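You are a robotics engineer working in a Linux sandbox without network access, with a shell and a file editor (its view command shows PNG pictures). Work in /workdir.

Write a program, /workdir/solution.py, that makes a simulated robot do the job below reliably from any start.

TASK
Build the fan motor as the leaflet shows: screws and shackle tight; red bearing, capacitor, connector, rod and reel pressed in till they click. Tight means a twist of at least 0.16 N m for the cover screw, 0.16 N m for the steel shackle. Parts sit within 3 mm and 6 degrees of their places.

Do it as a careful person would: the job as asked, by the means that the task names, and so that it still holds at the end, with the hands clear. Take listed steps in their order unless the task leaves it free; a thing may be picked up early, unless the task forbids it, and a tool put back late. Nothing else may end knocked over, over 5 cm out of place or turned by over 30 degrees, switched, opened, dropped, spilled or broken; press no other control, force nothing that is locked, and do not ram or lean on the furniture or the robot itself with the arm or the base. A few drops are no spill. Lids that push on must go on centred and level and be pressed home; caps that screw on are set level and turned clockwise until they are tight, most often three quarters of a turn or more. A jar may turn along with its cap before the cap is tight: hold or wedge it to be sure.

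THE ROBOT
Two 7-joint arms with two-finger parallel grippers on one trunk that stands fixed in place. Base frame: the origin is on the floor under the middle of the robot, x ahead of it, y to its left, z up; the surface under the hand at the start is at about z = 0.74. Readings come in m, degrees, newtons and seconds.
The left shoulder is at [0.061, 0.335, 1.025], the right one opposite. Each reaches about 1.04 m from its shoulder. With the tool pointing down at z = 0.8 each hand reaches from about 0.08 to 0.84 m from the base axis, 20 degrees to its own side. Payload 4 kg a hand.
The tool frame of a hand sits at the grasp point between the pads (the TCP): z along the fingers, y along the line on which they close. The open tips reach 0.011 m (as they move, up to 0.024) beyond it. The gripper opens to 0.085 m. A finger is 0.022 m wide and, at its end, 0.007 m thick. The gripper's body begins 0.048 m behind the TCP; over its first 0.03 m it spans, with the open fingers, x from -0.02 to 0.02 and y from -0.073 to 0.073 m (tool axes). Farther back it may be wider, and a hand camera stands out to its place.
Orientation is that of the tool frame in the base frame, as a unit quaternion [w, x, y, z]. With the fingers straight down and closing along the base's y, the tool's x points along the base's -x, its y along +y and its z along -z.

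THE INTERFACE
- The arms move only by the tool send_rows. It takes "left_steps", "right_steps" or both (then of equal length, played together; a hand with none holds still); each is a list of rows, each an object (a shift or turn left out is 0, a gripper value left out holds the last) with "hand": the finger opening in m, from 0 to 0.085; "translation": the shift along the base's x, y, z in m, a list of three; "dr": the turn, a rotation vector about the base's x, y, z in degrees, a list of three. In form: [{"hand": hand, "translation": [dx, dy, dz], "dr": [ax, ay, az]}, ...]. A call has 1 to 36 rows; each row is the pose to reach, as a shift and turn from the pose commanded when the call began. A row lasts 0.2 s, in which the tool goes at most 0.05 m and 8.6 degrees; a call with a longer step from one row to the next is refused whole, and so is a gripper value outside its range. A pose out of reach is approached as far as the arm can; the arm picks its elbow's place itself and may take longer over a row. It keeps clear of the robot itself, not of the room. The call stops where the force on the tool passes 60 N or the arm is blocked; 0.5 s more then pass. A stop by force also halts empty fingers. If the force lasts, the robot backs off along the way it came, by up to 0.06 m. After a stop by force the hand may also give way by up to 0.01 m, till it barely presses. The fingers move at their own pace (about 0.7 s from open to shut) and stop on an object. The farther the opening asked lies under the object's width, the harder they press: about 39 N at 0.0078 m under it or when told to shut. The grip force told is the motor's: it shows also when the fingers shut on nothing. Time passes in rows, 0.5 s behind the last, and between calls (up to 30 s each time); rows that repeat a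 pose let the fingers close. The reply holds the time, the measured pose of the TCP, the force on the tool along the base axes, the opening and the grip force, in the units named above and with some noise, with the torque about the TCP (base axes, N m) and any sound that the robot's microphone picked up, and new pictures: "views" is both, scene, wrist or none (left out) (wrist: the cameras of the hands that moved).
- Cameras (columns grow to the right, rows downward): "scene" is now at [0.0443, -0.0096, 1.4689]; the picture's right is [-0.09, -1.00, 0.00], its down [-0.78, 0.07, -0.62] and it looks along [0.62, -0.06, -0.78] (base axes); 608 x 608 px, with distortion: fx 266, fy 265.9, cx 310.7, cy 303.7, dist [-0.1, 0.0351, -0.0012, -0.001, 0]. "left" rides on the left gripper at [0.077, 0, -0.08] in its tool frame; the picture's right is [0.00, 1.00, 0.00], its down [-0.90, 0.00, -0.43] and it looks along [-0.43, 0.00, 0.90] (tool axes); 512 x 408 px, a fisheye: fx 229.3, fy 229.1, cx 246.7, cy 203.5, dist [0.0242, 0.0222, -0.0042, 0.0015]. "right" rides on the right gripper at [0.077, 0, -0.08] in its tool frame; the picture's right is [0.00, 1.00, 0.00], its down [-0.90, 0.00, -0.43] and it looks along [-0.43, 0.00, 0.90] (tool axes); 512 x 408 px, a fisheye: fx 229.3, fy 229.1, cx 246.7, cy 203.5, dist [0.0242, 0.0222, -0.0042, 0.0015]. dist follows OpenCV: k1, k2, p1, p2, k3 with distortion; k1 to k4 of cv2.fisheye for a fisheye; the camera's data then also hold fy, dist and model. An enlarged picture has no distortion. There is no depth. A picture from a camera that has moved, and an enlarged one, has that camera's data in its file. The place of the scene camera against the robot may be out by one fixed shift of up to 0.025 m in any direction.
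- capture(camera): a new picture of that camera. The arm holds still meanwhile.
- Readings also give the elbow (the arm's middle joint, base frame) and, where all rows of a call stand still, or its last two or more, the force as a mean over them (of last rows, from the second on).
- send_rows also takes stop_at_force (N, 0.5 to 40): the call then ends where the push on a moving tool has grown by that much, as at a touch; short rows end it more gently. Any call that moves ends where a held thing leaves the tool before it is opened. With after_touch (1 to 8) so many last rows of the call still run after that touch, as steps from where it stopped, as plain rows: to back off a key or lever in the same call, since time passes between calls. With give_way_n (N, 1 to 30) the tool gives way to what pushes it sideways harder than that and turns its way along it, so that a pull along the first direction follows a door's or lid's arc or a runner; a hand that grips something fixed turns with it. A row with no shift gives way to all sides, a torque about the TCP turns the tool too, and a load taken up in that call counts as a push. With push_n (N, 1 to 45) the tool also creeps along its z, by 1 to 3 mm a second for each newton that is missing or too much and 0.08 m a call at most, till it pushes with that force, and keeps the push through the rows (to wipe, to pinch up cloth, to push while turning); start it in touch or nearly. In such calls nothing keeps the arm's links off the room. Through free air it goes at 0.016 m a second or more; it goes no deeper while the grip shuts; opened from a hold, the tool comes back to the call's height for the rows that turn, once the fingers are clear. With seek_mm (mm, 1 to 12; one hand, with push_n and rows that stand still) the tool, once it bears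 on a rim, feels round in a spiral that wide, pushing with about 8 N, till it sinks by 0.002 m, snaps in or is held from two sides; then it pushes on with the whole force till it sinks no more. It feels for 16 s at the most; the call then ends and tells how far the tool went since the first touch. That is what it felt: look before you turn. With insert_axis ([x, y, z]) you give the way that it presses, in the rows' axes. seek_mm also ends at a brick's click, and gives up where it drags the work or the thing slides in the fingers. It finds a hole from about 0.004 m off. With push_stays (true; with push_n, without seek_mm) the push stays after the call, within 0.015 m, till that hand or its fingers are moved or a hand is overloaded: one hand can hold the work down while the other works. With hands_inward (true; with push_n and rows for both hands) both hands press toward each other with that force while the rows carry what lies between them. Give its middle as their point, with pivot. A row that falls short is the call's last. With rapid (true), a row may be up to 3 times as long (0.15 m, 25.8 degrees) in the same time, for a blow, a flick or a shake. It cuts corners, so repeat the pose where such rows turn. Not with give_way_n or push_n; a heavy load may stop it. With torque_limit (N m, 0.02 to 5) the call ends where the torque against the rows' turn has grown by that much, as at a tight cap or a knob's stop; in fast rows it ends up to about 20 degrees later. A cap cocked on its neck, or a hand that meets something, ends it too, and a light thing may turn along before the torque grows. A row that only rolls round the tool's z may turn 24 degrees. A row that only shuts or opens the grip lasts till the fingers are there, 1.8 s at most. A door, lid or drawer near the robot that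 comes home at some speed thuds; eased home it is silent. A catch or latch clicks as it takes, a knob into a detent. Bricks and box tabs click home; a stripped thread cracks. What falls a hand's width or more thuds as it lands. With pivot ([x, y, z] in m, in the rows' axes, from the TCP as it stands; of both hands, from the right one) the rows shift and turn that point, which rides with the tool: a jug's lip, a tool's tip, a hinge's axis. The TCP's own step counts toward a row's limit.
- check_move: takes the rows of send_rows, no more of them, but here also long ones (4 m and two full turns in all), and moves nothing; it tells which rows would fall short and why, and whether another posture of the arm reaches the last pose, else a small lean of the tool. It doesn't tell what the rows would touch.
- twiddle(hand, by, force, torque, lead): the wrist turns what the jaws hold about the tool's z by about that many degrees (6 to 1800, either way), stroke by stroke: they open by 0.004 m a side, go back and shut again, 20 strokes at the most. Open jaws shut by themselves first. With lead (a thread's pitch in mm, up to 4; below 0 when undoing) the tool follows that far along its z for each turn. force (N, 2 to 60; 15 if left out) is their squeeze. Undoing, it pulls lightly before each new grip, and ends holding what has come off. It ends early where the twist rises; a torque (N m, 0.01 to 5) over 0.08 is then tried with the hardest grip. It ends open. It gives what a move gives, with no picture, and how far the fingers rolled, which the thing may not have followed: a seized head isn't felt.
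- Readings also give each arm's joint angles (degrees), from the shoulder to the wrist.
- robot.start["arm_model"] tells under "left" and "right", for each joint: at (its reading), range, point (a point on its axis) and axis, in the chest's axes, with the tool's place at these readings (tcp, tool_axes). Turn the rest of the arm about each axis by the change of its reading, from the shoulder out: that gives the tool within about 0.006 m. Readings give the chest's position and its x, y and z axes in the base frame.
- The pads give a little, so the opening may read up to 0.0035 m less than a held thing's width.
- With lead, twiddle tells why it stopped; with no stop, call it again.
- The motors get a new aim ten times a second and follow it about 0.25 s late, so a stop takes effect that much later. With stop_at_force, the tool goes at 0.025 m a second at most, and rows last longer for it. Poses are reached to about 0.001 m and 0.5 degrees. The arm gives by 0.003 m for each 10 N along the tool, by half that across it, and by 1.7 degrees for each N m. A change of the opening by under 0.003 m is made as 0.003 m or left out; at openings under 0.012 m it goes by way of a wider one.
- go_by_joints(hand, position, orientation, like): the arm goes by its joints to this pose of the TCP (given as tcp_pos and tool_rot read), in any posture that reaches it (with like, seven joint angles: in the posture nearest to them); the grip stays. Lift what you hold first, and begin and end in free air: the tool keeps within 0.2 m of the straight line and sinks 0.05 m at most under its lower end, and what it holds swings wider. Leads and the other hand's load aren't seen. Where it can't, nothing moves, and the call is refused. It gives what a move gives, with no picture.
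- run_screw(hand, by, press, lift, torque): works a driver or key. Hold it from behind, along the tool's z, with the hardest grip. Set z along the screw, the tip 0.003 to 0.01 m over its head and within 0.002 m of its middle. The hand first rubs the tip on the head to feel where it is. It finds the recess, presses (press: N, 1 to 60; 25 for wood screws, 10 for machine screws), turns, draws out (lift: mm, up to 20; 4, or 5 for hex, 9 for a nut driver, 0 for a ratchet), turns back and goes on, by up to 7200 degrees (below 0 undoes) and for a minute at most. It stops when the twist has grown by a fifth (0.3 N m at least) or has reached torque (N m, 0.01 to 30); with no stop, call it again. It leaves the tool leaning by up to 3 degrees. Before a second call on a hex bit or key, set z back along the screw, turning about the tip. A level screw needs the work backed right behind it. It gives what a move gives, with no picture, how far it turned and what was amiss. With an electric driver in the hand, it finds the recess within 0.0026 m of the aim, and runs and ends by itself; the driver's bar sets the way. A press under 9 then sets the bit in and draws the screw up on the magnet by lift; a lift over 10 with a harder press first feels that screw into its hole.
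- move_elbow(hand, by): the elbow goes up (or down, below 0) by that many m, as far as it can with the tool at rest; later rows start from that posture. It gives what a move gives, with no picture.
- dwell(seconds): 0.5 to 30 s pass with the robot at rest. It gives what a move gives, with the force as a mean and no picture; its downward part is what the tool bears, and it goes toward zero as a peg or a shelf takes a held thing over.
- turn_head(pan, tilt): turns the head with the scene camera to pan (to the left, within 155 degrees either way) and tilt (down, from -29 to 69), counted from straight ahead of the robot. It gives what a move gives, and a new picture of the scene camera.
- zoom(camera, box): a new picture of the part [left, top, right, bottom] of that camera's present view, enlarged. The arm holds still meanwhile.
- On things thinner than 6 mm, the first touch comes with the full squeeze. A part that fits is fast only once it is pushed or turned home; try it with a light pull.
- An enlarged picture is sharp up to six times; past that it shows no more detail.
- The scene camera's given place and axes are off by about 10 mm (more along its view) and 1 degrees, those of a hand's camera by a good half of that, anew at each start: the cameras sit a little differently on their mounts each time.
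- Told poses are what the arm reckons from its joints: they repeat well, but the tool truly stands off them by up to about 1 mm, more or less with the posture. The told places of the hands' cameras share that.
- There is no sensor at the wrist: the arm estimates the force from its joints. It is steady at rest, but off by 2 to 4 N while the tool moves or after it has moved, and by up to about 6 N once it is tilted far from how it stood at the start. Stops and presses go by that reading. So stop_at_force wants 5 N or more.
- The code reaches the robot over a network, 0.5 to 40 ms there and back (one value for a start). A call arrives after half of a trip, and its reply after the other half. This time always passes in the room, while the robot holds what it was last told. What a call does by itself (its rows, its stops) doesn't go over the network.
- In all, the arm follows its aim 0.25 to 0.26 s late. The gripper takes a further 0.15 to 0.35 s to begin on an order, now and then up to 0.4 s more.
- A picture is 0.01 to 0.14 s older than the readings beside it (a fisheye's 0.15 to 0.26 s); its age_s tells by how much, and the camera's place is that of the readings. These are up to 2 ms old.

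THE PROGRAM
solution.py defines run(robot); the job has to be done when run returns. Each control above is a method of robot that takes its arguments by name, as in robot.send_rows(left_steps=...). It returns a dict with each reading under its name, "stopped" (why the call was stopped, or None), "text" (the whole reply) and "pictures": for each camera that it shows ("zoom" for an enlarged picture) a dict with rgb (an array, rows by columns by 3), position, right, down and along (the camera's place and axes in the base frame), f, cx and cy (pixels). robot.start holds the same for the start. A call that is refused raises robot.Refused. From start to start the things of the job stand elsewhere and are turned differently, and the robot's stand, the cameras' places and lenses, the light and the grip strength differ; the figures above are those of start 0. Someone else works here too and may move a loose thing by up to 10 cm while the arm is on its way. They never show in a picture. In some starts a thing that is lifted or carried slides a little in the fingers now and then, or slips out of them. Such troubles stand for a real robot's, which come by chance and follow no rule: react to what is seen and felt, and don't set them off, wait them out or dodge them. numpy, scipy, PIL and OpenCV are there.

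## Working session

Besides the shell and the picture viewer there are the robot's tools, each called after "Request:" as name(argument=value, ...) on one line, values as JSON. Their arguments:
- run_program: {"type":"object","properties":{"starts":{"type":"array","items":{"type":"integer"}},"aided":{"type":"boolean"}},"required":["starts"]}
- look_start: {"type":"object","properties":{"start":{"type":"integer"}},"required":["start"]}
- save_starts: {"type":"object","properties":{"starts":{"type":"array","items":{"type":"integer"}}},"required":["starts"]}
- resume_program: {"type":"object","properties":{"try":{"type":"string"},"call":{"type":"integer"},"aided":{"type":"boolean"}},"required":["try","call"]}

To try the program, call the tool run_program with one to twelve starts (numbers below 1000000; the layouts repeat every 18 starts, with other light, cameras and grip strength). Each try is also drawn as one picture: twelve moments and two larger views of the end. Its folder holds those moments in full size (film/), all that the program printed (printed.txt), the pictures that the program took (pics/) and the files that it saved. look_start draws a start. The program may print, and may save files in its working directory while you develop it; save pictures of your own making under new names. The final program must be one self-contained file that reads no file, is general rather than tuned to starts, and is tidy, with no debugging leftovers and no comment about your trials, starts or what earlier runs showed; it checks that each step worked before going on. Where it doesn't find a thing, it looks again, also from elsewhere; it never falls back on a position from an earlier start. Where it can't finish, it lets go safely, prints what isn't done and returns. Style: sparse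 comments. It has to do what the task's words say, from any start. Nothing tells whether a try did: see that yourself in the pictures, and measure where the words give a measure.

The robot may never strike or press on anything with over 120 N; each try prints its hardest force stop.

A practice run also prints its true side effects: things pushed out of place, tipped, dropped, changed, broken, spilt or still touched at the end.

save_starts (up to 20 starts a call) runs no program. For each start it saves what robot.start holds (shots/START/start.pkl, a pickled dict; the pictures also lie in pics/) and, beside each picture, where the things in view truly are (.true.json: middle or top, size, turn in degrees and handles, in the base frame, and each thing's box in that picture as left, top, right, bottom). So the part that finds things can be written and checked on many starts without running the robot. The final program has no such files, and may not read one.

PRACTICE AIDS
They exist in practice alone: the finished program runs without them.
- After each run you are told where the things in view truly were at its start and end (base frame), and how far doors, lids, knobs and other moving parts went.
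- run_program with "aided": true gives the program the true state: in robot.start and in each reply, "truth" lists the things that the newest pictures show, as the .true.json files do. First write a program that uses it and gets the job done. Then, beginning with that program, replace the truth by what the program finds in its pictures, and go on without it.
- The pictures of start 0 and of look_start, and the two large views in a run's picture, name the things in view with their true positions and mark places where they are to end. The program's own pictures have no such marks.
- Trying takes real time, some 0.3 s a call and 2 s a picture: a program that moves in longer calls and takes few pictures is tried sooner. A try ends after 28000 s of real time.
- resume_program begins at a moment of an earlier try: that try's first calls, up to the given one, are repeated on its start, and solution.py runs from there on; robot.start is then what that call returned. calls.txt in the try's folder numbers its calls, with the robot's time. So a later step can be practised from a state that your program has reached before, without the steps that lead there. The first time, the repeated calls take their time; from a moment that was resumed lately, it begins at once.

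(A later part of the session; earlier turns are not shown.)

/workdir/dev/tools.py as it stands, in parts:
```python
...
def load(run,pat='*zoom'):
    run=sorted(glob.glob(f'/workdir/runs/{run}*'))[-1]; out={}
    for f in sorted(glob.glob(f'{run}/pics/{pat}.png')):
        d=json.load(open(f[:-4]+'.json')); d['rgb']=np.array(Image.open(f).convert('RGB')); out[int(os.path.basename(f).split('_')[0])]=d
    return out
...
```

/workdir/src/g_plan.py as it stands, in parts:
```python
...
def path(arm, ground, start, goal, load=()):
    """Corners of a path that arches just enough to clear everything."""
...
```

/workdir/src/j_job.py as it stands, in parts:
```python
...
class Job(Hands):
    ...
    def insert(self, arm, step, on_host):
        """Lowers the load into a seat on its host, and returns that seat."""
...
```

```bash
cd /workdir; for r in 74 76; do echo "#### $r"; awk '/== .*fitting the screw/{p=1} p' runs/041_start$r/log.txt | grep -E "==|plan|TROUBLE|check|misfit" | grep -v "==" | cut -c1-175; done
```

```text
#### 74
566s c400 k88 misfit screw 1 103.15 [  19.4 -313.8  -23.5] 79.68 47.75 False
566s c402 k88 plan screw 1 right False 9.00 [21.1  0.  15.3] [ 0.1  0.1 -1. ] [ 0.   0.1 -1. ] [548.4 117.4 755.4]
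574s c404 k88   recheck screw 1 0.66 [-0.5  0.1 -0. ]
586s c412 k89   recheck screw 1 0.67 [-0.1  0.1 -0. ]
614s c431 k94 misfit screw 1 25.27 [ 71.5 -17.  -23.5] 79.73 -111.92 False
614s c433 k94 plan screw 1 left True 9.00 [-16.5   0.   29.9] [-0.3 -0.7 -0.6] [-0.2 -0.4 -0.9] [476.  132.5 778.9]
628s c441 k94   recheck screw 1 0.57 [-0.5  1.1 -0. ]
636s c447 k95   recheck screw 1 0.47 [ 0.4 -0.1 -0. ]
679s c479 k103 misfit screw 1 0.39 [-0.2  0.9  0.3] 2.36 -0.00 True
691s c485 k105 misfit screw 2 56.16 [ -45.1 -152.2  -23.5] 79.73 -118.25 False
697s c488 k105 plan screw 2 left False 16.30 [-18.5  10.2  11.4] [-0. -0. -1.] [-0. -0. -1.] [449.9 292.3 755.4]
702s c490 k105   recheck screw 2 0.53 [-2.8  1.5 -0. ]
714s c498 k106   recheck screw 2 0.51 [ 0.3 -0.4 -0. ]
737s c515 k111 misfit screw 2 82.42 [108.7 229.3 -23.5] 79.73 -76.79 False
742s c518 k111 plan screw 2 right True 9.00 [-16.5   0.   29.9] [-0.3  0.8 -0.6] [-0.2  0.4 -0.9] [467.  -14.3 778.9]
751s c524 k111   recheck screw 2 0.58 [ 0.9  0.  -0. ]
763s c532 k112   recheck screw 2 0.55 [ 0.1 -0.  -0. ]
929s c669 k126 TROUBLE fitting the screw 2 the screw 2 does not go into its place
945s c684 k129 misfit screw 2 24.60 [ -8.7 -73.3 -25.7] 0.30 121.38 False
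945s c686 k129 plan screw 2 right True 9.00 [ 2.9  0.  33.8] [-0.2  0.1 -1. ] [-0.3  0.  -1. ] [346.8  61.9 778.8]
952s c688 k129   recheck screw 2 0.80 [ 0.7 -0.3  0. ]
1115s c824 k143 TROUBLE fitting the screw 2 the screw 2 does not go into its place
1131s c838 k146 misfit screw 2 24.86 [ -8.7 -74.1 -25.7] 0.03 151.70 False
1131s c840 k146 plan screw 2 right True 9.00 [ 2.9  0.  33.8] [-0.1 -0.2 -1. ] [ 0.1 -0.2 -1. ] [473.  -13.5 778.8]
1140s c843 k146   recheck screw 2 0.75 [-0.5  0.9  0. ]
1301s c978 k160 TROUBLE fitting the screw 2 the screw 2 does not go into its place
1315s c992 k163 misfit screw 2 24.46 [ -7.7 -73.  -25.5] 0.29 -60.03 False
1315s c994 k163 plan screw 2 right True 9.00 [ 2.9  0.  33.8] [-0.1 -0.2 -1. ] [ 0.1 -0.2 -1. ] [472.  -12.7 778.6]
1322s c997 k163   recheck screw 2 0.76 [0.1 0.5 0. ]
1458s c1108 k177 TROUBLE fitting the screw 2 the screw 2 does not go into its place
1473s c1122 k180 misfit screw 2 24.48 [ -7.5 -73.  -25.6] 0.14 -58.56 False
1473s c1124 k180 plan screw 2 right True 9.00 [ 7.   0.  32.3] [ 0.  0. -1.] [ 0. -0. -1.] [346.9  65.1 778.7]
1480s c1126 k180   recheck screw 2 0.73 [0.1 0.3 0. ]
1594s c1222 k192 TROUBLE fitting the screw 2 the fingers are in the way of the screw
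1609s c1236 k195 misfit screw 2 23.97 [ -9.  -71.3 -25.7] 0.19 181.32 False
1609s c1238 k195 plan screw 2 right True 9.00 [ 7.   0.  32.3] [ 0.  0. -1.] [ 0. -0. -1.] [348.7  66.7 778.8]
1616s c1240 k195   recheck screw 2 0.73 [0.  0.5 0. ]
1681s c1294 k203 TROUBLE fitting the screw 2 the fingers are in the way of the screw
1697s c1308 k206 misfit screw 2 24.80 [-10.2 -73.7 -25.8] 0.43 181.29 False
1697s c1310 k206 plan screw 2 right True 9.00 [ 7.   0.  32.3] [-0. -0. -1.] [ 0. -0. -1.] [349.4  67.2 778.9]
1704s c1312 k206   recheck screw 2 0.73 [0.2 0.3 0. ]
1770s c1365 k214 TROUBLE fitting the screw 2 the fingers are in the way of the screw
1785s c1379 k217 misfit screw 2 23.84 [-11.6 -71.2 -25.8] 4.28 181.57 False
1785s c1381 k217 plan screw 2 right True 9.00 [11.3  0.  31.2] [ 0.1  0.1 -0.9] [ 0.2 -0.  -1. ] [350.3  67.1 779. ]
1793s c1384 k217   recheck screw 2 0.66 [ 0.4 -1.1 -0. ]
1828s c1412 k225 TROUBLE fitting the screw 2 the fingers are in the way of the screw
1845s c1427 k225     check right right hand would fall short: row 5, 6, 7 (row 5: joint 7 at its end (1 is at the shoulder); short by 0.003 m and 128.0 degrees; another postur
1850s c1431 k225     check right right hand would fall short: row 7, 8, 9, 10, 11 (row 7: joint 6, 7 at its end (1 is at the shoulder); short by 0.003 m and 104.0 degrees; ano
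1850s c1432 k225     check right right hand would fall short: row 6, 7, 8, 9, 10, 11 (row 6: joint 7 at its end (1 is at the shoulder); short by 0.003 m and 124.0 degrees; ano
1860s c1439 k227 misfit screw 2 25.35 [ -4.7 -84.9 -23.5] 79.73 55.34 False
1860s c1441 k227 plan screw 2 right False 9.00 [19.1  0.  16.9] [ 0.  0. -1.] [ 0. -0. -1.] [458.9 -74.7 755.4]
1866s c1443 k227   recheck screw 2 0.61 [-0.5  0.1 -0. ]
1878s c1451 k228   recheck screw 2 0.66 [-0.   0.2 -0. ]
1904s c1471 k233 misfit screw 2 23.79 [-17.3 -62.1 -23.5] 79.73 124.74 False
1904s c1473 k233 plan screw 2 right True 9.00 [-15.6   0.   30.3] [-0.4  0.7 -0.6] [-0.2  0.4 -0.9] [476.3 -12.7 778.9]
1917s c1481 k233   recheck screw 2 0.60 [-0.  -0.8  0. ]
1925s c1487 k234   recheck screw 2 0.52 [-0.1  0.1  0. ]
1969s c1520 k242 misfit screw 2 0.18 [-0.7  0.  -0.4] 1.72 -0.20 True
1976s c1525 k244 misfit screw 3 12.88 [-39.1 -10.5 -23.4] 78.31 -70.49 False
1976s c1527 k244 plan screw 3 right False 16.30 [-20.5  -0.   11.8] [ 0. -0. -1.] [-0.  0. -1.] [458.9 -76.7 755.4]
1982s c1530 k244   recheck screw 3 0.56 [-0.   0.5 -0. ]
1992s c1537 k245   recheck screw 3 0.53 [ 0.1 -0.1 -0. ]
2012s c1554 k250 misfit screw 3 62.09 [ 106.  -141.2  -23.5] 79.38 -47.18 False
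2012s c1556 k250 plan screw 3 right True 9.00 [-14.6   0.   30.1] [-0.5  0.7 -0.5] [ 0.3 -0.  -0.9] [351.4  64.6 778.9]
2025s c1564 k250   recheck screw 3 0.62 [ 0.7 -0.8  0. ]
2033s c1570 k251   recheck screw 3 0.53 [-0.5 -0.3 -0. ]
2068s c1599 k259 misfit screw 3 2.44 [-0.1  0.9  2.1] 36.53 -92.60 False
2086s c1602 k259 plan screw 3 left False 9 [-12.6  -3.5  31.7] [-0.3 -0.1 -0.9] ROUGH
2092s c1605 k259   recheck screw 3 0.49 [-2.6  0.8  0. ]
2105s c1612 k260 TROUBLE fitting the screw 3 the fingers did not close on the screw 3
2113s c1620 k262 misfit screw 3 5.24 [-1.5  6.2  9.1] 78.56 -71.91 False
2113s c1621 k262 plan screw 3 left False 17 [-21.7  -6.7  10.8] [-0. -0. -1.] ROUGH
2128s c1623 k262   recheck screw 3 0.53 [-0.6  2.6 -0. ]
2140s c1630 k263 TROUBLE fitting the screw 3 the fingers did not close on the screw 3
2150s c1638 k265 misfit screw 3 5.29 [ 0.  10.   9.2] 79.32 -77.33 False
2150s c1640 k265 plan screw 3 left False 16.30 [-20.5  -7.   11.8] [-0. -0. -1.] [-0.  0. -1.] [458.9 -77.7 755.4]
2163s c1646 k265   recheck screw 3 0.49 [0.7 2.9 0. ]
2175s c1654 k266   recheck screw 3 0.44 [ 0.  -0.2  0. ]
2206s c1675 k271 misfit screw 3 63.54 [ 109.6 -143.9  -23.5] 79.41 -45.52 False
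2206s c1677 k271     check right right hand would fall short: row 13, 14, 15 (row 13: joint 7 at its end (1 is at the shoulder); short by 0.043 m and 18.0 degrees; another pos
2206s c1679 k271 plan screw 3 right False 9.00 [21.1  0.  15.3] [ 0.1 -0.1 -1. ] [ 0.   0.1 -1. ] [552.4 118.4 755.4]
2214s c1682 k271   recheck screw 3 0.61 [-0.4  0.4 -0. ]
2226s c1690 k272   recheck screw 3 0.55 [-0.2  0.1 -0. ]
2256s c1710 k277 misfit screw 3 71.24 [200.3  52.1 -23.5] 79.73 -115.72 False
2256s c1712 k277     check left left hand would fall short: row 15, 16 (row 15: the arm would meet the robot's body; short by 0.008 m and 3.0 degrees; another posture of the a
2256s c1714 k277 plan screw 3 left False 9.00 [19.1  0.  16.9] [ 0.  0. -1.] [ 0. -0. -1.] [458.9 -77.7 755.4]
2262s c1716 k277   recheck screw 3 0.61 [-1.7  0.7 -0. ]
2274s c1724 k278   recheck screw 3 0.58 [ 0.2  0.3 -0. ]
2307s c1745 k283 misfit screw 3 63.67 [ 109.8 -144.2  -23.5] 79.73 -68.89 False
2307s c1747 k283     check right right hand would fall short: row 13, 14, 15 (row 13: joint 7 at its end (1 is at the shoulder); short by 0.054 m and 22.0 degrees; another pos
2307s c1749 k283 plan screw 3 right False 9.00 [21.1  0.  15.3] [ 0.  -0.1 -1. ] [ 0.   0.1 -1. ] [552.4 118.4 755.4]
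2314s c1751 k283   recheck screw 3 0.61 [-0.1 -0.   0. ]
2325s c1759 k284   recheck screw 3 0.56 [ 0.1 -0.2 -0. ]
2357s c1780 k289 misfit screw 3 71.09 [199.9  52.4 -23.5] 79.73 53.90 False
2357s c1782 k289     check left left hand would fall short: row 15, 16 (row 15: the arm would meet the robot's body; short by 0.008 m and 3.0 degrees; another posture of the a
2357s c1784 k289 plan screw 3 left False 9.00 [19.1  0.  16.9] [ 0.  0. -1.] [ 0. -0. -1.] [458.9 -77.7 755.4]
2364s c1786 k289   recheck screw 3 0.62 [-0.6  0.1  0. ]
2376s c1794 k290   recheck screw 3 0.56 [-0.1  0.  -0. ]
2406s c1814 k295 misfit screw 3 63.44 [ 109.3 -143.8  -23.5] 79.73 -67.45 False
2406s c1816 k295     check right right hand would fall short: row 13, 14, 15 (row 13: joint 6, 7 at its end (1 is at the shoulder); short by 0.052 m and 21.0 degrees; another 
2406s c1818 k295 plan screw 3 right False 9.00 [21.1  0.  15.3] [ 0.  -0.1 -1. ] [ 0.   0.1 -1. ] [552.4 118.4 755.4]
2412s c1820 k295   recheck screw 3 0.59 [-0.5 -0.3  0. ]
2424s c1828 k296   recheck screw 3 0.56 [-0.  0. -0.]
2458s c1850 k301 misfit screw 3 71.25 [200.   53.1 -23.5] 79.73 52.14 False
2458s c1852 k301     check left left hand would fall short: row 15, 16 (row 15: the arm would meet the robot's body; short by 0.008 m and 3.0 degrees; another posture of the a
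2458s c1854 k301 plan screw 3 left False 9.00 [19.1  0.  16.9] [ 0.  0. -1.] [ 0. -0. -1.] [458.9 -77.7 755.4]
2464s c1856 k301   recheck screw 3 0.60 [-0.2 -0.5  0. ]
2476s c1864 k302   recheck screw 3 0.57 [-0.7 -0.5 -0. ]
2508s c1885 k307 misfit screw 3 63.61 [ 109.  -144.6  -23.5] 79.73 -63.59 False
2508s c1887 k307     check right right hand would fall short: row 13, 14, 15 (row 13: joint 7 at its end (1 is at the shoulder); short by 0.042 m and 17.0 degrees; another pos
2508s c1889 k307 plan screw 3 right False 9.00 [21.1  0.  15.3] [ 0.1 -0.1 -1. ] [ 0.   0.1 -1. ] [552.4 118.4 755.4]
2514s c1891 k307   recheck screw 3 0.59 [0.7 0.4 0. ]
2526s c1899 k308   recheck screw 3 0.55 [ 0.2  0.1 -0. ]
2556s c1919 k313 misfit screw 3 70.96 [199.2  52.6 -23.5] 79.73 51.90 False
2556s c1921 k313     check left left hand would fall short: row 15, 16 (row 15: the arm would meet the robot's body; short by 0.009 m and 3.0 degrees; another posture of the a
2556s c1923 k313 plan screw 3 left False 9.00 [19.1  0.  16.9] [ 0.  0. -1.] [ 0. -0. -1.] [458.9 -77.7 755.4]
2562s c1925 k313   recheck screw 3 0.61 [-0.6  0.   0. ]
2574s c1933 k314   recheck screw 3 0.58 [ 0.2 -0.3 -0. ]
2606s c1954 k319 misfit screw 3 63.42 [ 110.2 -143.   -23.5] 79.73 -68.32 False
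2606s c1956 k319     check right right hand would fall short: row 13, 14, 15 (row 13: joint 7 at its end (1 is at the shoulder); short by 0.053 m and 21.0 degrees; another pos
2606s c1958 k319 plan screw 3 right False 9.00 [21.1  0.  15.3] [ 0.  -0.1 -1. ] [ 0.   0.1 -1. ] [552.4 118.4 755.4]
2613s c1960 k319   recheck screw 3 0.59 [-1.3 -0.4  0. ]
2623s c1967 k320   recheck screw 3 0.55 [ 0.3  0.2 -0. ]
#### 76
543s c391 k89 misfit screw 1 72.01 [ -80.4 -198.9  -23.8] 77.14 -39.92 False
543s c393 k89 plan screw 1 right False 16.30 [-22.5   0.9  12.2] [-0.1 -0.2 -1. ] [-0. -0. -1.] [401.9 141.3 754.7]
551s c396 k89   recheck screw 1 0.57 [-0.5  0.9 -0. ]
563s c404 k90   recheck screw 1 0.61 [-0.   0.1 -0. ]
569s c407 k91 TROUBLE fitting the screw 1 the fingers did not close on the screw 1
579s c416 k93 misfit screw 1 72.01 [ -84.8 -197.7  -23.8] 77.13 -26.59 False
587s c420 k93 plan screw 1 left False 16.30 [-22.8   3.1  12.2] [-0.2 -0.4 -0.9] [ 0.1  0.  -1. ] [504.9 -15.7 754.7]
597s c425 k93   recheck screw 1 0.63 [-0.7 -0.3  0. ]
609s c433 k94   recheck screw 1 0.63 [ 0.  -0.1  0. ]
635s c452 k99 misfit screw 1 26.61 [ 74.3   3.3 -23.8] 79.73 -68.19 False
643s c456 k99 plan screw 1 right True 9.00 [-15.    0.   31.3] [-0.5  0.7 -0.5] [-0.2 -0.3 -0.9] [428.1 -18.2 778.5]
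654s c463 k99   recheck screw 1 0.56 [-0.4 -1.  -0. ]
666s c471 k100   recheck screw 1 0.51 [ 0.7  0.6 -0. ]
718s c512 k108 misfit screw 1 0.37 [-0.4 -0.   0.7] 3.38 2.40 True
728s c518 k110 misfit screw 2 117.16 [-115.2 -342.4  -35.8] 79.73 57.17 False
728s c520 k110 plan screw 2 right False 4.80 [-21.9   0.   11. ] [ 0.1  0.2 -1. ] [ 0.1 -0.2 -1. ] [401.9 141.3 754.7]
741s c526 k110   recheck screw 2 0.56 [-0.4  0.7 -0. ]
753s c534 k111   recheck screw 2 0.64 [ 0.5 -0.5 -0. ]
760s c538 k112 TROUBLE fitting the screw 2 the fingers did not close on the screw 2
769s c546 k114 misfit screw 2 116.95 [-114.5 -341.9  -35.8] 79.73 55.33 False
769s c548 k114     check right right hand would fall short: row 13, 14, 15 (row 13: joint 7 at its end (1 is at the shoulder); short by 0.026 m and 65.0 degrees; another postu
769s c550 k114 plan screw 2 right False 9.00 [21.8  0.   8.4] [ 0.   0.1 -1. ] [ 0.  -0.1 -1. ] [401.9 141.3 754.7]
782s c556 k114   recheck screw 2 0.61 [-0.3  0.1  0. ]
794s c564 k115   recheck screw 2 0.64 [ 0.2 -0.1 -0. ]
827s c585 k120 misfit screw 2 82.46 [101.8 231.7 -23.8] 79.73 -71.39 False
832s c588 k120 plan screw 2 right True 9.00 [-16.5   0.   29.9] [-0.4  0.7 -0.6] [-0.2  0.4 -0.9] [ 426.  -164.8  778.5]
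840s c593 k120   recheck screw 2 0.57 [-0.5 -0.6 -0. ]
852s c601 k121   recheck screw 2 0.50 [ 0.6  0.2 -0. ]
901s c636 k129 misfit screw 2 0.47 [1.1 0.4 0.2] 7.03 0.82 True
1034s c741 k175 misfit screw 3 51.36 [ -43.6 -144.7  -25.4] 125.84 168.25 False
1040s c744 k175 plan screw 3 left False 9.00 [-22.4   0.    9.8] [ 0.1  0.  -1. ] [-0.3 -0.6 -0.8] [512.6 -15.4 754.7]
1046s c747 k175   recheck screw 3 0.64 [0.6 0.8 0. ]
1058s c755 k176   recheck screw 3 0.67 [-0.4  0.4  0. ]
1090s c779 k181 misfit screw 3 72.38 [212.2  74.  -23.8] 79.73 -133.66 False
1090s c781 k181 plan screw 3 left False 16.30 [-17.7 -10.4  11.3] [-0. -0. -1.] [ 0. -0. -1.] [502.9 -15.7 754.7]
1097s c783 k181   recheck screw 3 0.54 [-0.8  0.2 -0. ]
1109s c791 k182   recheck screw 3 0.59 [ 0.6  0.1 -0. ]
1132s c809 k187 misfit screw 3 72.19 [201.6  74.4 -23.8] 79.73 -72.45 False
1132s c811 k187 plan screw 3 left False 9.00 [19.1  0.  16.9] [ 0. -0. -1.] [ 0. -0. -1.] [502.9 -15.7 754.7]
1139s c813 k187   recheck screw 3 0.55 [-0.3  0.2 -0. ]
1149s c820 k188   recheck screw 3 0.59 [ 0.5 -0.1 -0. ]
1172s c839 k193 misfit screw 3 72.20 [201.3  74.  -23.8] 79.84 109.90 False
1172s c841 k193 plan screw 3 left False 9.00 [19.1  0.  16.9] [ 0. -0. -1.] [ 0. -0. -1.] [502.9 -15.7 754.7]
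1178s c844 k193   recheck screw 3 0.56 [-0.7  0.1 -0. ]
1189s c852 k194   recheck screw 3 0.59 [ 1.2  0.5 -0. ]
1208s c869 k199 misfit screw 3 72.27 [201.9  74.5 -23.8] 79.73 -72.95 False
1208s c871 k199 plan screw 3 left False 9.00 [19.1  0.  16.9] [ 0. -0. -1.] [ 0. -0. -1.] [502.9 -15.7 754.7]
1214s c874 k199   recheck screw 3 0.56 [-1.  -0.6 -0. ]
1222s c880 k200   recheck screw 3 0.60 [ 0.3  0.5 -0. ]
1242s c898 k205 misfit screw 3 72.13 [201.8  74.1 -23.8] 79.61 130.34 False
1242s c900 k205 plan screw 3 left False 9.00 [19.1  0.  16.9] [ 0. -0. -1.] [ 0. -0. -1.] [502.9 -15.7 754.7]
1248s c903 k205   recheck screw 3 0.56 [-1.7 -0.6 -0. ]
1260s c911 k206   recheck screw 3 0.61 [ 1.1  0.4 -0. ]
1282s c930 k211 misfit screw 3 71.70 [199.9  72.9 -23.8] 79.45 129.63 False
1290s c934 k211     check right right hand would fall short: row 16, 17, 18 (row 16: the arm would meet the robot's body; short by 0.042 m and 14.0 degrees; another posture of
1290s c936 k211 plan screw 3 left False 9.00 [19.1  0.  16.9] [ 0. -0. -1.] [ 0.  0. -1.] [503.4 -32.6 754.7]
1296s c939 k211   recheck screw 3 0.56 [ 1.   1.3 -0. ]
1308s c947 k212   recheck screw 3 0.60 [ 0.4 -0.2 -0. ]
1332s c966 k217 misfit screw 3 72.43 [203.5  56.3 -23.8] 79.73 56.54 False
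1332s c968 k217     check left left hand would fall short: row 12, 13, 14, 15, 16 (row 12: joint 7 at its end (1 is at the shoulder); short by 0.001 m and 11.0 degrees; anothe
1332s c970 k217 plan screw 3 left False 9.00 [19.1  0.  16.9] [ 0.  0. -1.] [ 0. -0. -1.] [502.9 -15.7 754.7]
1338s c972 k217   recheck screw 3 0.65 [-1.7  0.6  0. ]
1350s c980 k218   recheck screw 3 0.65 [-0.1  0.3 -0. ]
1377s c1000 k223 misfit screw 3 72.30 [201.4  74.3 -23.8] 79.73 -69.21 False
1384s c1004 k223     check right right hand would fall short: row 15, 16, 17, 18 (row 15: the arm would meet the robot's body; short by 0.006 m and 2.0 degrees; another postur
1384s c1006 k223 plan screw 3 left False 9.00 [19.1  0.  16.9] [ 0. -0. -1.] [ 0.  0. -1.] [503.4 -32.6 754.7]
1390s c1009 k223   recheck screw 3 0.58 [-0.3  0.4  0. ]
1403s c1017 k224   recheck screw 3 0.61 [ 0.6 -0.2 -0. ]
1428s c1036 k229 misfit screw 3 72.37 [202.9  56.8 -23.8] 79.39 -107.63 False
1428s c1038 k229     check left left hand would fall short: row 13, 14, 15, 16, 17 (row 13: joint 7 at its end (1 is at the shoulder); short by 0.001 m and 10.0 degrees; anoth
1428s c1040 k229 plan screw 3 left False 9.00 [19.1  0.  16.9] [ 0.  0. -1.] [ 0. -0. -1.] [502.9 -15.7 754.7]
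1434s c1042 k229   recheck screw 3 0.66 [-1.3  0.5 -0. ]
1446s c1050 k230   recheck screw 3 0.64 [-0.2  0.5 -0. ]
1472s c1070 k235 misfit screw 3 72.16 [201.6  73.4 -23.8] 79.73 -71.02 False
1472s c1072 k235 plan screw 3 left False 9.00 [19.1  0.  16.9] [ 0. -0. -1.] [ 0. -0. -1.] [502.9 -15.7 754.7]
1478s c1075 k235   recheck screw 3 0.55 [-0.5 -0.1 -0. ]
1486s c1081 k236   recheck screw 3 0.59 [ 0.4  0.3 -0. ]
1505s c1098 k241 misfit screw 3 72.35 [202.1  74.  -23.8] 79.73 -71.25 False
1505s c1100 k241 plan screw 3 left False 9.00 [19.1  0.  16.9] [ 0. -0. -1.] [ 0. -0. -1.] [502.9 -15.7 754.7]
1511s c1103 k241   recheck screw 3 0.56 [-1.   0.2  0. ]
1522s c1111 k242   recheck screw 3 0.61 [ 1.   0.1 -0. ]
1545s c1130 k247 misfit screw 3 72.17 [201.3  73.3 -23.8] 79.73 -68.87 False
1553s c1134 k247     check right right hand would fall short: row 15, 16, 17, 18 (row 15: the arm would meet the robot's body; short by 0.006 m and 2.0 degrees; another postur
1553s c1136 k247 plan screw 3 left False 9.00 [19.1  0.  16.9] [ 0. -0. -1.] [ 0.  0. -1.] [503.4 -32.6 754.7]
1561s c1139 k247   recheck screw 3 0.56 [ 0.3  0.4 -0. ]
1568s c1145 k248   recheck screw 3 0.58 [ 0.2  0.  -0. ]
1595s c1165 k253 misfit screw 3 72.38 [202.9  56.  -23.8] 79.42 -109.59 False
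1595s c1167 k253     check left left hand would fall short: row 12, 13, 14, 15, 16 (row 12: joint 7 at its end (1 is at the shoulder); short by 0.001 m and 10.0 degrees; anoth
1595s c1169 k253 plan screw 3 left False 9.00 [19.1  0.  16.9] [ 0.  0. -1.] [ 0. -0. -1.] [502.9 -15.7 754.7]
1601s c1171 k253   recheck screw 3 0.65 [-1.6  0.7  0. ]
1613s c1179 k254   recheck screw 3 0.62 [-0.1  0.6 -0. ]
```

```bash
cd /workdir; cat /tmp/f.sh; W=185 /tmp/f.sh 041_start74 490 566 "misfit|motor|host|lowered|settled|study|seek"; echo; W=185 /tmp/f.sh 041_start74 640 680 "motor|host|hop|sounded|in hand"; echo;  W=185 /tmp/f.sh 041_start74 764 930 "motor|host|hop|sounded|in hand|gauge|grip" | head -60
```

```text
#!/bin/bash
# usage: f.sh run from_s to_s [regex]
awk -v a=$2 -v b=$3 '$1+0>=a && $1+0<=b' /workdir/runs/$1/log.txt | grep -E "${4:-.}" | awk '{$2=""; print}' | sed -E 's/stopped in row/S/; s/\((right|left) hand\): the torque[a-z ]*//; s/\[ +/[/g; s/ +\]/]/g' | tr -s ' ' | cut -c1-${W:-130}
494s k76 study blue bearing True [432.9 60.1 807.4] t1 err [-1.1 0.1 2.4] T t0 y-50.0 z800
494s k78 misfit blue bearing 0.44 [1. -0.1 1.1] 0.97 0.84 False
505s k78 study cover True [522.6 -215.3 770.6] t0 err [0.6 -0.3 1.6] T t0 y-90.0 z752
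505s k80 misfit cover 76.97 [97.3 -275.8 -28.8] 0.00 1.28 False
524s k82 motor [-1. -0.4 -0.] -0.57 0.33
538s k84 settled [-0.3 -0.3 13.9] [0.1 -0. 0.3] [434.8 53.4 813.2] t0 err [11.8 -6.6 1.2] T t0 y-92.0 z794
539s k84 lowered 7 [0.2 -0.2 8.7] 4 5.50 [1.7 -2. 1.1]
540s k84 lowered 11 [0.9 -0.3 2.9] 4 5.50 [3. -2.1 -2.4]
546s k84 settled [0. -0. 3.8] [-0. -0.2 0.] [435.1 53.7 803.2] t0 err [11.1 -7.3 1.2] T t1 y-92.0 z782
548s k84 lowered 7 [0.6 0.2 0.2] -3 1.80 [1.5 -1.5 -0.8]
556s k84 study cover True [424.6 61.1 799.5] t0 err [0.6 0.1 1.5] T t0 y-92.0 z781
556s k86 misfit cover 0.23 [0.4 0.7 0.2] 0.21 0.07 False
566s k86 study screw 1 True [498. -323.9 756.8] t80 err [1. -0.9 1.8] T t78 y-95.0 z748
566s k88 misfit screw 1 103.15 [19.4 -313.8 -23.5] 79.68 47.75 False

650s k97 motor [-3.9 0.2 0.] -1.20 0.32
650s k99 in hand [474.2 130. 818.2] t1 err [-2.8 -2. 0.2] T t1 y72.0 z810
653s k99 sounded -0.32 [0.6 -0.5 -0.9] [468.1 134.6 793.6] t0 err [-3.9 -2.4 0.6] T t2 y72.0 z785
661s k100 in hand [474. 132. 801.2] t1 err [-3. -1. 1.2] T t3 y71.0 z792
661s k100 host cover [0.5 0.9 -0.] -2.75 0.07
669s k101 hop 0.00 0.00 -0.10 [-0.1 0. 0.] 1.90 [-0.1 0.1 2.8]
679s k101 host seen cover [1.4 -1.3 0.] -1.26

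767s k113 grip screw 2 8.80 9.00 [464.6 270.5 774.6] [-0.3 0.7 -0.6] [456.3 287.4 756.8] t80 err [0.3 -1.6 0.8] T t79 y178.0 z749
778s k114 motor [3.7 -1.3 -0.] 1.09 0.74
778s k115 gauge 0.37 [-0.6 -0. 0.3] [-0. -2.1 -0.9] 0.55 8.80
778s k116 in hand [466.8 -13.8 818.2] t2 err [-0.2 0.2 0.2] T t1 y-39.0 z809
782s k116 sounded 0.16 [0.6 -1.4 1.3] [476.9 -12.1 794.1] t0 err [-0.1 -0.1 1.1] T t3 y-29.0 z785
785s k116 gauge 0.20 [0.4 -0. -0.2] [0.5 1.9 -0.2] 0.62 8.80
785s k117 in hand [472.7 -15.4 801.7] t2 err [0.7 -0.4 0.7] T t3 y-29.0 z793
785s k117 host cover [-0.1 0. 0.] -1.66 0.13
793s k118 hop 0.00 0.00 -0.10 [-0.3 0.3 3.1] 1.90 [-0.9 -0.3 3.]
794s k118 hop 0.00 0.00 -0.10 [-0.1 0.4 2.9] 1.90 [-2.1 -1.5 9.4]
796s k118 hop -0.90 0.00 -0.10 [-0.9 -1.1 3.] 1.90 [-0.3 -1.8 1.1]
797s k118 hop -0.90 0.00 -0.10 [-0.6 -0.9 2.8] 1.90 [-1.8 -3.1 9.2]
800s k118 hop 0.00 0.80 -0.10 [0.8 -0.7 3.] 1.90 [0.1 -2. 0.7]
801s k118 hop 0.00 0.80 -0.10 [1. -0.5 2.7] 1.90 [-1.1 -2.8 7.1]
803s k118 hop -0.00 -0.80 -0.10 [0.2 0.7 2.9] 1.90 [0.3 -2.2 6.6]
804s k118 hop -0.00 -0.80 -0.10 [0.3 0.8 2.9] 1.90 [0.5 -2.1 6.5]
807s k118 hop 0.90 -0.00 -0.10 [0.7 1. 3.1] 1.90 [2.7 -1. 1.1]
808s k118 hop 0.90 -0.00 -0.10 [1. 1.1 2.8] 1.90 [0.8 -2.3 9.2]
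810s k118 hop -0.90 -0.80 -0.10 [-0.7 0.5 3.2] 1.90 [0.5 -0.9 1.2]
811s k118 hop -0.90 -0.80 -0.10 [-0.3 0.6 2.9] 1.90 [-1.4 -2.1 9.6]
814s k118 hop -0.90 0.80 -0.10 [0.4 -1.2 2.9] 1.90 [0.3 0.1 1.5]
815s k118 hop -0.90 0.80 -0.10 [0.6 -1.2 2.7] 1.90 [-0.9 -1. 7.8]
817s k118 hop 0.90 0.80 -0.10 [1.8 -0.3 3.2] 1.90 [0.5 -1.4 2.2]
818s k118 hop 0.90 0.80 -0.10 [2.1 0. 2.9] 1.90 [-0.9 -2.9 9.9]
821s k118 hop 0.90 -0.80 -0.10 [0.7 1.2 3.] 1.90 [0.1 -0.9 0.9]
822s k118 hop 0.90 -0.80 -0.10 [1. 1.2 2.7] 1.90 [-1.8 -2.4 9.4]
824s k118 hop -1.80 0.00 -0.10 [-0.9 -1. 3.1] 1.90 [0.1 1.6 1.2]
825s k118 hop -1.80 0.00 -0.10 [-0.6 -0.9 2.9] 1.90 [-1.5 0.2 9.5]
828s k118 motor [0.4 -0.7 -0.] -0.13 0.71
828s k119 gauge 0.08 [0. -0.1 -0.1] [-0.1 -0.7 0.1] 0.58 8.80
828s k120 in hand [471.7 -15.1 818.1] t1 err [0.7 -0.1 1.1] T t1 y-38.0 z809
831s k120 sounded 0.18 [0.9 -1.9 3.8] [477.8 -12.8 794.1] t0 err [0.8 -0.8 1.1] T t1 y-38.0 z785
834s k120 gauge 0.35 [0.6 0. -0.3] [0.1 -0.1 -0.7] 0.59 8.80
834s k121 in hand [472.5 -16.2 802.] t0 err [0.5 -1.2 1.] T t1 y-39.0 z793
834s k121 host cover [-0.1 0.2 0.] -1.79 0.14
842s k122 hop 0.00 0.00 -0.10 [0.1 -0.4 2.9] 1.90 [0.2 -1.4 1.4]
843s k122 hop 0.00 0.00 -0.10 [0.5 -0.1 2.6] 1.90 [-1.3 -2. 7.5]
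846s k122 hop -0.90 0.00 -0.10 [-0.3 0.1 3.] 1.90 [1.4 -0.8 3.4]
846s k122 hop -0.90 0.00 -0.10 [-0. 0.4 2.8] 1.90 [0.8 -1.8 10.]
849s k122 hop 0.00 0.80 -0.10 [0.3 -0.5 3.] 1.90 [0.9 -2.3 3.1]
850s k122 hop 0.00 0.80 -0.10 [0.6 -0.1 2.7] 1.90 [-1.2 -2.9 11.4]
852s k122 hop -0.00 -0.80 -0.10 [-0. 0.8 2.9] 1.90 [1.1 -2.7 2.2]
853s k122 hop -0.00 -0.80 -0.10 [0.3 1. 2.7] 1.90 [-0.1 -3.8 8.9]
856s k122 hop 0.90 -0.00 -0.10 [1.7 0.4 2.9] 1.90 [0.3 -0.8 1.6]
857s k122 hop 0.90 -0.00 -0.10 [1.9 0.5 2.7] 1.90 [-1. -1.7 8.]
859s k122 hop -0.90 -0.80 -0.10 [-1. 1.1 3.] 1.90 [-0.7 -0.4 2.2]
860s k122 hop -0.90 -0.80 -0.10 [-0.7 1.3 2.8] 1.90 [-2.7 -2.3 10.8]
863s k122 hop -0.90 0.80 -0.10 [0.2 -0.8 2.9] 1.90 [0.1 -0.8 2.3]
864s k122 hop -0.90 0.80 -0.10 [0.5 -0.5 2.7] 1.90 [-1.2 -1.3 8.6]
866s k122 hop 0.90 -0.80 -0.10 [1.3 1.3 3.] 1.90 [-0.2 -2.4 1.1]
867s k122 hop 0.90 -0.80 -0.10 [1.6 1.5 2.8] 1.90 [-1.5 -3.2 7.3]
870s k122 hop 0.90 0.80 -0.10 [1.4 -0.5 2.8] 1.90 [1. -1.8 0.2]
871s k122 hop 0.90 0.80 -0.10 [1.7 -0.2 2.5] 1.90 [-0.3 -2.7 6.6]
873s k122 hop -1.80 0.00 -0.10 [-0.9 -0.1 2.9] 1.90 [0.8 -0.6 1.6]
874s k122 hop -1.80 0.00 -0.10 [-0.8 -0.1 2.7] 1.90 [-0.7 -2. 8.4]
877s k122 motor [0.2 0.5 -0.] 0.25 0.73
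877s k123 gauge 0.17 [-0.1 -0.1 -0.] [-0.1 -0.2 0.] 0.56 8.80
877s k124 in hand [472. -15.2 818.4] t0 err [0. -0.2 1.4] T t1 y-39.0 z809
880s k124 sounded 0.10 [0.1 -1. 2.2] [477.6 -12.3 794.] t0 err [0.6 -0.3 1.] T t1 y-39.0 z785
887s k124 gauge 0.34 [0.3 0.3 -0.2] [0.2 0.1 -0.3] 0.59 8.80
```

```bash
cd /workdir; cat > /tmp/yaws.py <<'EOF'
import sys,glob,pickle,numpy as np
sys.path.insert(0,'/workdir/dev')
for run in sys.argv[1:]:
    out=[]
    for f in sorted(glob.glob(f'/workdir/runs/{run}/s*.pkl')):
        d=pickle.load(open(f,'rb')); T={t['name']:t for t in d['state']['truth'][::-1]}
        if 'cover' in d['job']['mounted'] and 'bracket' not in d['job']['mounted']:
            y=lambda n: np.degrees(np.arctan2(d['places'][n][2][1][0],d['places'][n][2][0][0]))
            a,b=T['lower motor cover'],T['top motor cover']
            out.append('c%s b%d/%.1f c%d/%.1f'%(f[-8:-4],(a['yaw']+90+60)%120-60,(y('base')+60)%120-60,(b['yaw']+90+60)%120-60,(y('cover')+60)%120-60))
    print(run[-2:],' | '.join(out[:12]))
EOF
python3 /tmp/yaws.py 041_start74 041_start78 041_start84 041_start85 041_start82 041_start80; python3 dev/show.py 3 520 041_start74 82 86 101 114 118 122
```

```text
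Traceback (most recent call last):
  File "/tmp/yaws.py", line 9, in <module>
    a,b=T['lower motor cover'],T['top motor cover']
        ~^^^^^^^^^^^^^^^^^^^^^
KeyError: 'lower motor cover'
```

View /tmp/m.png

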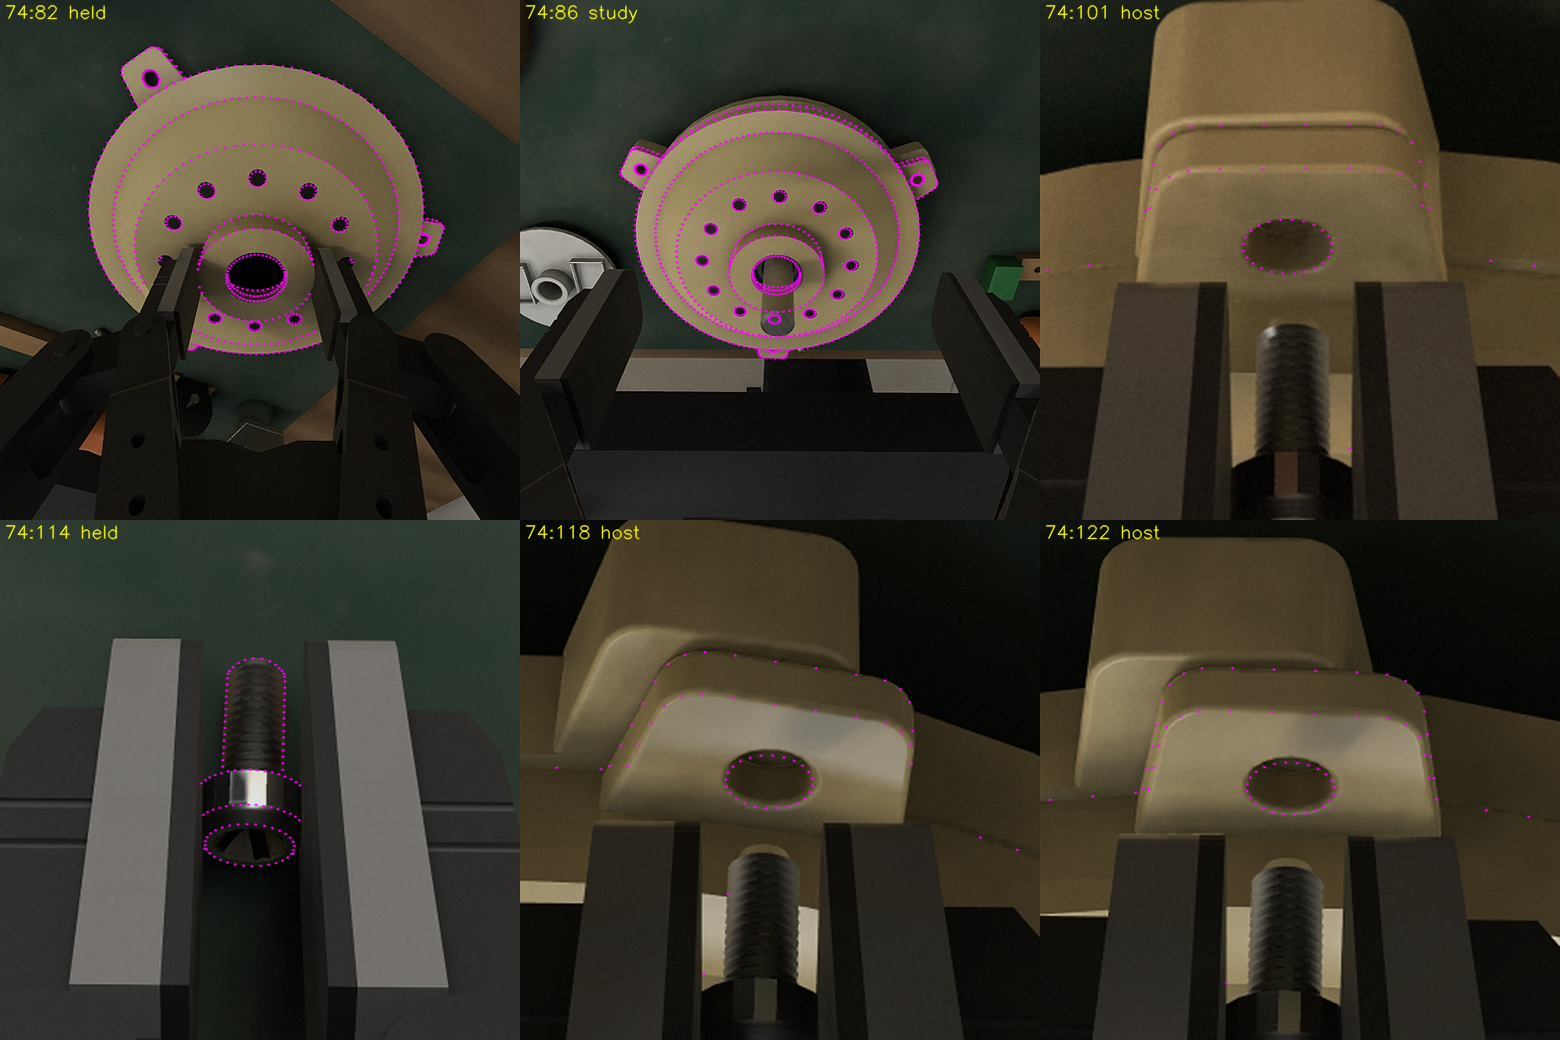

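```bash
cd /workdir; cat > /tmp/yaws.py <<'EOF'
import sys,glob,pickle,numpy as np
for run in sys.argv[1:]:
    out=[]; last=None
    for f in sorted(glob.glob(f'/workdir/runs/{run}/s*.pkl')):
        d=pickle.load(open(f,'rb')); T={t['name']:t for t in d['state']['truth'][::-1]}; m=d['job']['mounted']
        if 'spacer' in m and 'bracket' not in m:
            y=lambda n: (np.degrees(np.arctan2(d['places'][n][2][1][0],d['places'][n][2][0][0]))+60)%120-60
            s=''
            for k,n,own in (('b','lower motor cover','base'),('c','top motor cover','cover'),('s','copper stator',None)):
                t=T.get(n)
                if t and (k!='c' or t['centre'][2]>0.79): s+='%s(%.0f %.0f%s) '%(k,t['centre'][0]*1000,t['centre'][1]*1000,' y%d'%((t['yaw']+90+60)%120-60) if own else '')
            if s!=last: out.append('c%s n%d %s[%.1f]'%(f[-8:-4],len(m),s,y('base')))
            last=s
    print(run[-2:],' | '.join(out[:14]))
EOF
python3 /tmp/yaws.py 041_start74 041_start78 041_start84 041_start85 041_start82 041_start80 041_start73
```

```text
74 c0291 n5 s(434 60) [-1.1] | c0389 n6 c(424 61 y-2) s(433 60) [-1.6] | c0678 n8 c(424 61 y-2) s(433 61) [-1.6] | c0833 n8 c(426 63 y-3) s(434 61) [-2.2] | c0987 n8 c(425 63 y-2) s(434 62) [-2.3] | c1231 n8 c(425 64 y-2) s(434 62) [-2.1] | c1303 n8 c(426 64 y-2) s(434 62) [-2.2] | c1374 n8 c(426 64 y-2) s(434 63) [-2.4] | c1430 n8 c(428 62 y-3) s(435 61) [-2.4] | c1592 n9 c(428 62 y-3) s(435 62) [-2.5] | c1614 n9 c(428 63 y-3) s(435 62) [-2.5]
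78 c0259 n5 b(476 -90 y0) s(483 -90) [1.1] | c0326 n6 b(476 -90 y0) c(476 -88 y0) s(483 -90) [1.1] | c0417 n7 b(477 -90 y0) c(476 -88 y1) s(484 -90) [1.2] | c0463 n7 b(477 -90 y0) c(476 -88 y2) s(484 -90) [1.2] | c0502 n7 b(477 -90 y0) c(476 -88 y3) s(484 -90) [4.2] | c0706 n7 b(477 -89 y1) c(477 -88 y4) s(484 -89) [5.4] | c0864 n7 b(477 -89 y1) c(479 -90 y5) s(485 -89) [6.0] | c1087 n8 b(478 -89 y2) c(479 -89 y7) s(485 -89) [7.2] | c1201 n8 b(478 -89 y1) c(478 -88 y7) s(485 -88) [8.7] | c1306 n8 b(478 -88 y1) c(477 -88 y8) s(485 -88) [8.9]
84 c0293 n5 s(384 10) [-0.2] | c0356 n6 c(378 9 y0) s(384 10) [-0.7] | c0516 n7 c(377 9 y0) s(384 10) [-0.8] | c0864 n9 c(378 9 y0) s(385 10) [-0.2] | c1167 n10 c(379 9 y-9) s(386 9) [-7.7] | c1355 n10 c(379 10 y-21) s(385 9) [-18.1] | c1519 n10 c(380 12 y-39) s(385 9) [-34.1]
85 c0293 n5 b(426 60 y0) s(434 60) [0.2] | c0363 n6 b(426 60 y0) c(426 59 y0) s(434 60) [0.0] | c0407 n7 b(427 60 y0) c(426 59 y0) s(434 60) [0.1] | c0452 n8 b(427 59 y0) c(426 59 y0) s(434 60) [0.4] | c0542 n9 b(427 59 y0) c(427 59 y0) s(434 60) [0.4] | c0868 n10 b(428 60 y-4) c(428 60 y-3) s(435 60) [-2.1] | c1160 n10 b(428 62 y-8) c(429 61 y-8) s(435 60) [-8.3] | c1332 n10 b(429 62 y-27) c(430 61 y-26) s(436 59) [-21.6]
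82 c0256 n5 s(484 60) [0.2] | c0325 n6 c(477 60 y0) s(484 60) [-0.3] | c0534 n9 c(477 59 y-1) s(484 60) [0.4] | c0754 n10 c(478 61 y-3) s(485 61) [-2.3]
80 c0255 n5 b(575 -39 y0) s(583 -39) [0.1] | c0328 n6 b(575 -39 y0) c(576 -38 y0) s(583 -39) [0.5] | c0448 n8 b(576 -39 y0) c(576 -38 y0) s(583 -39) [0.4] | c0834 n10 b(577 -39 y0) c(577 -38 y0) s(584 -38) [1.0]
73 c0288 n5 s(384 110) [0.5] | c0357 n6 c(376 110 y1) s(384 110) [0.3] | c0566 n9 c(376 110 y1) s(383 110) [-0.0] | c0829 n10 c(377 110 y-5) s(385 110) [-5.0]
```

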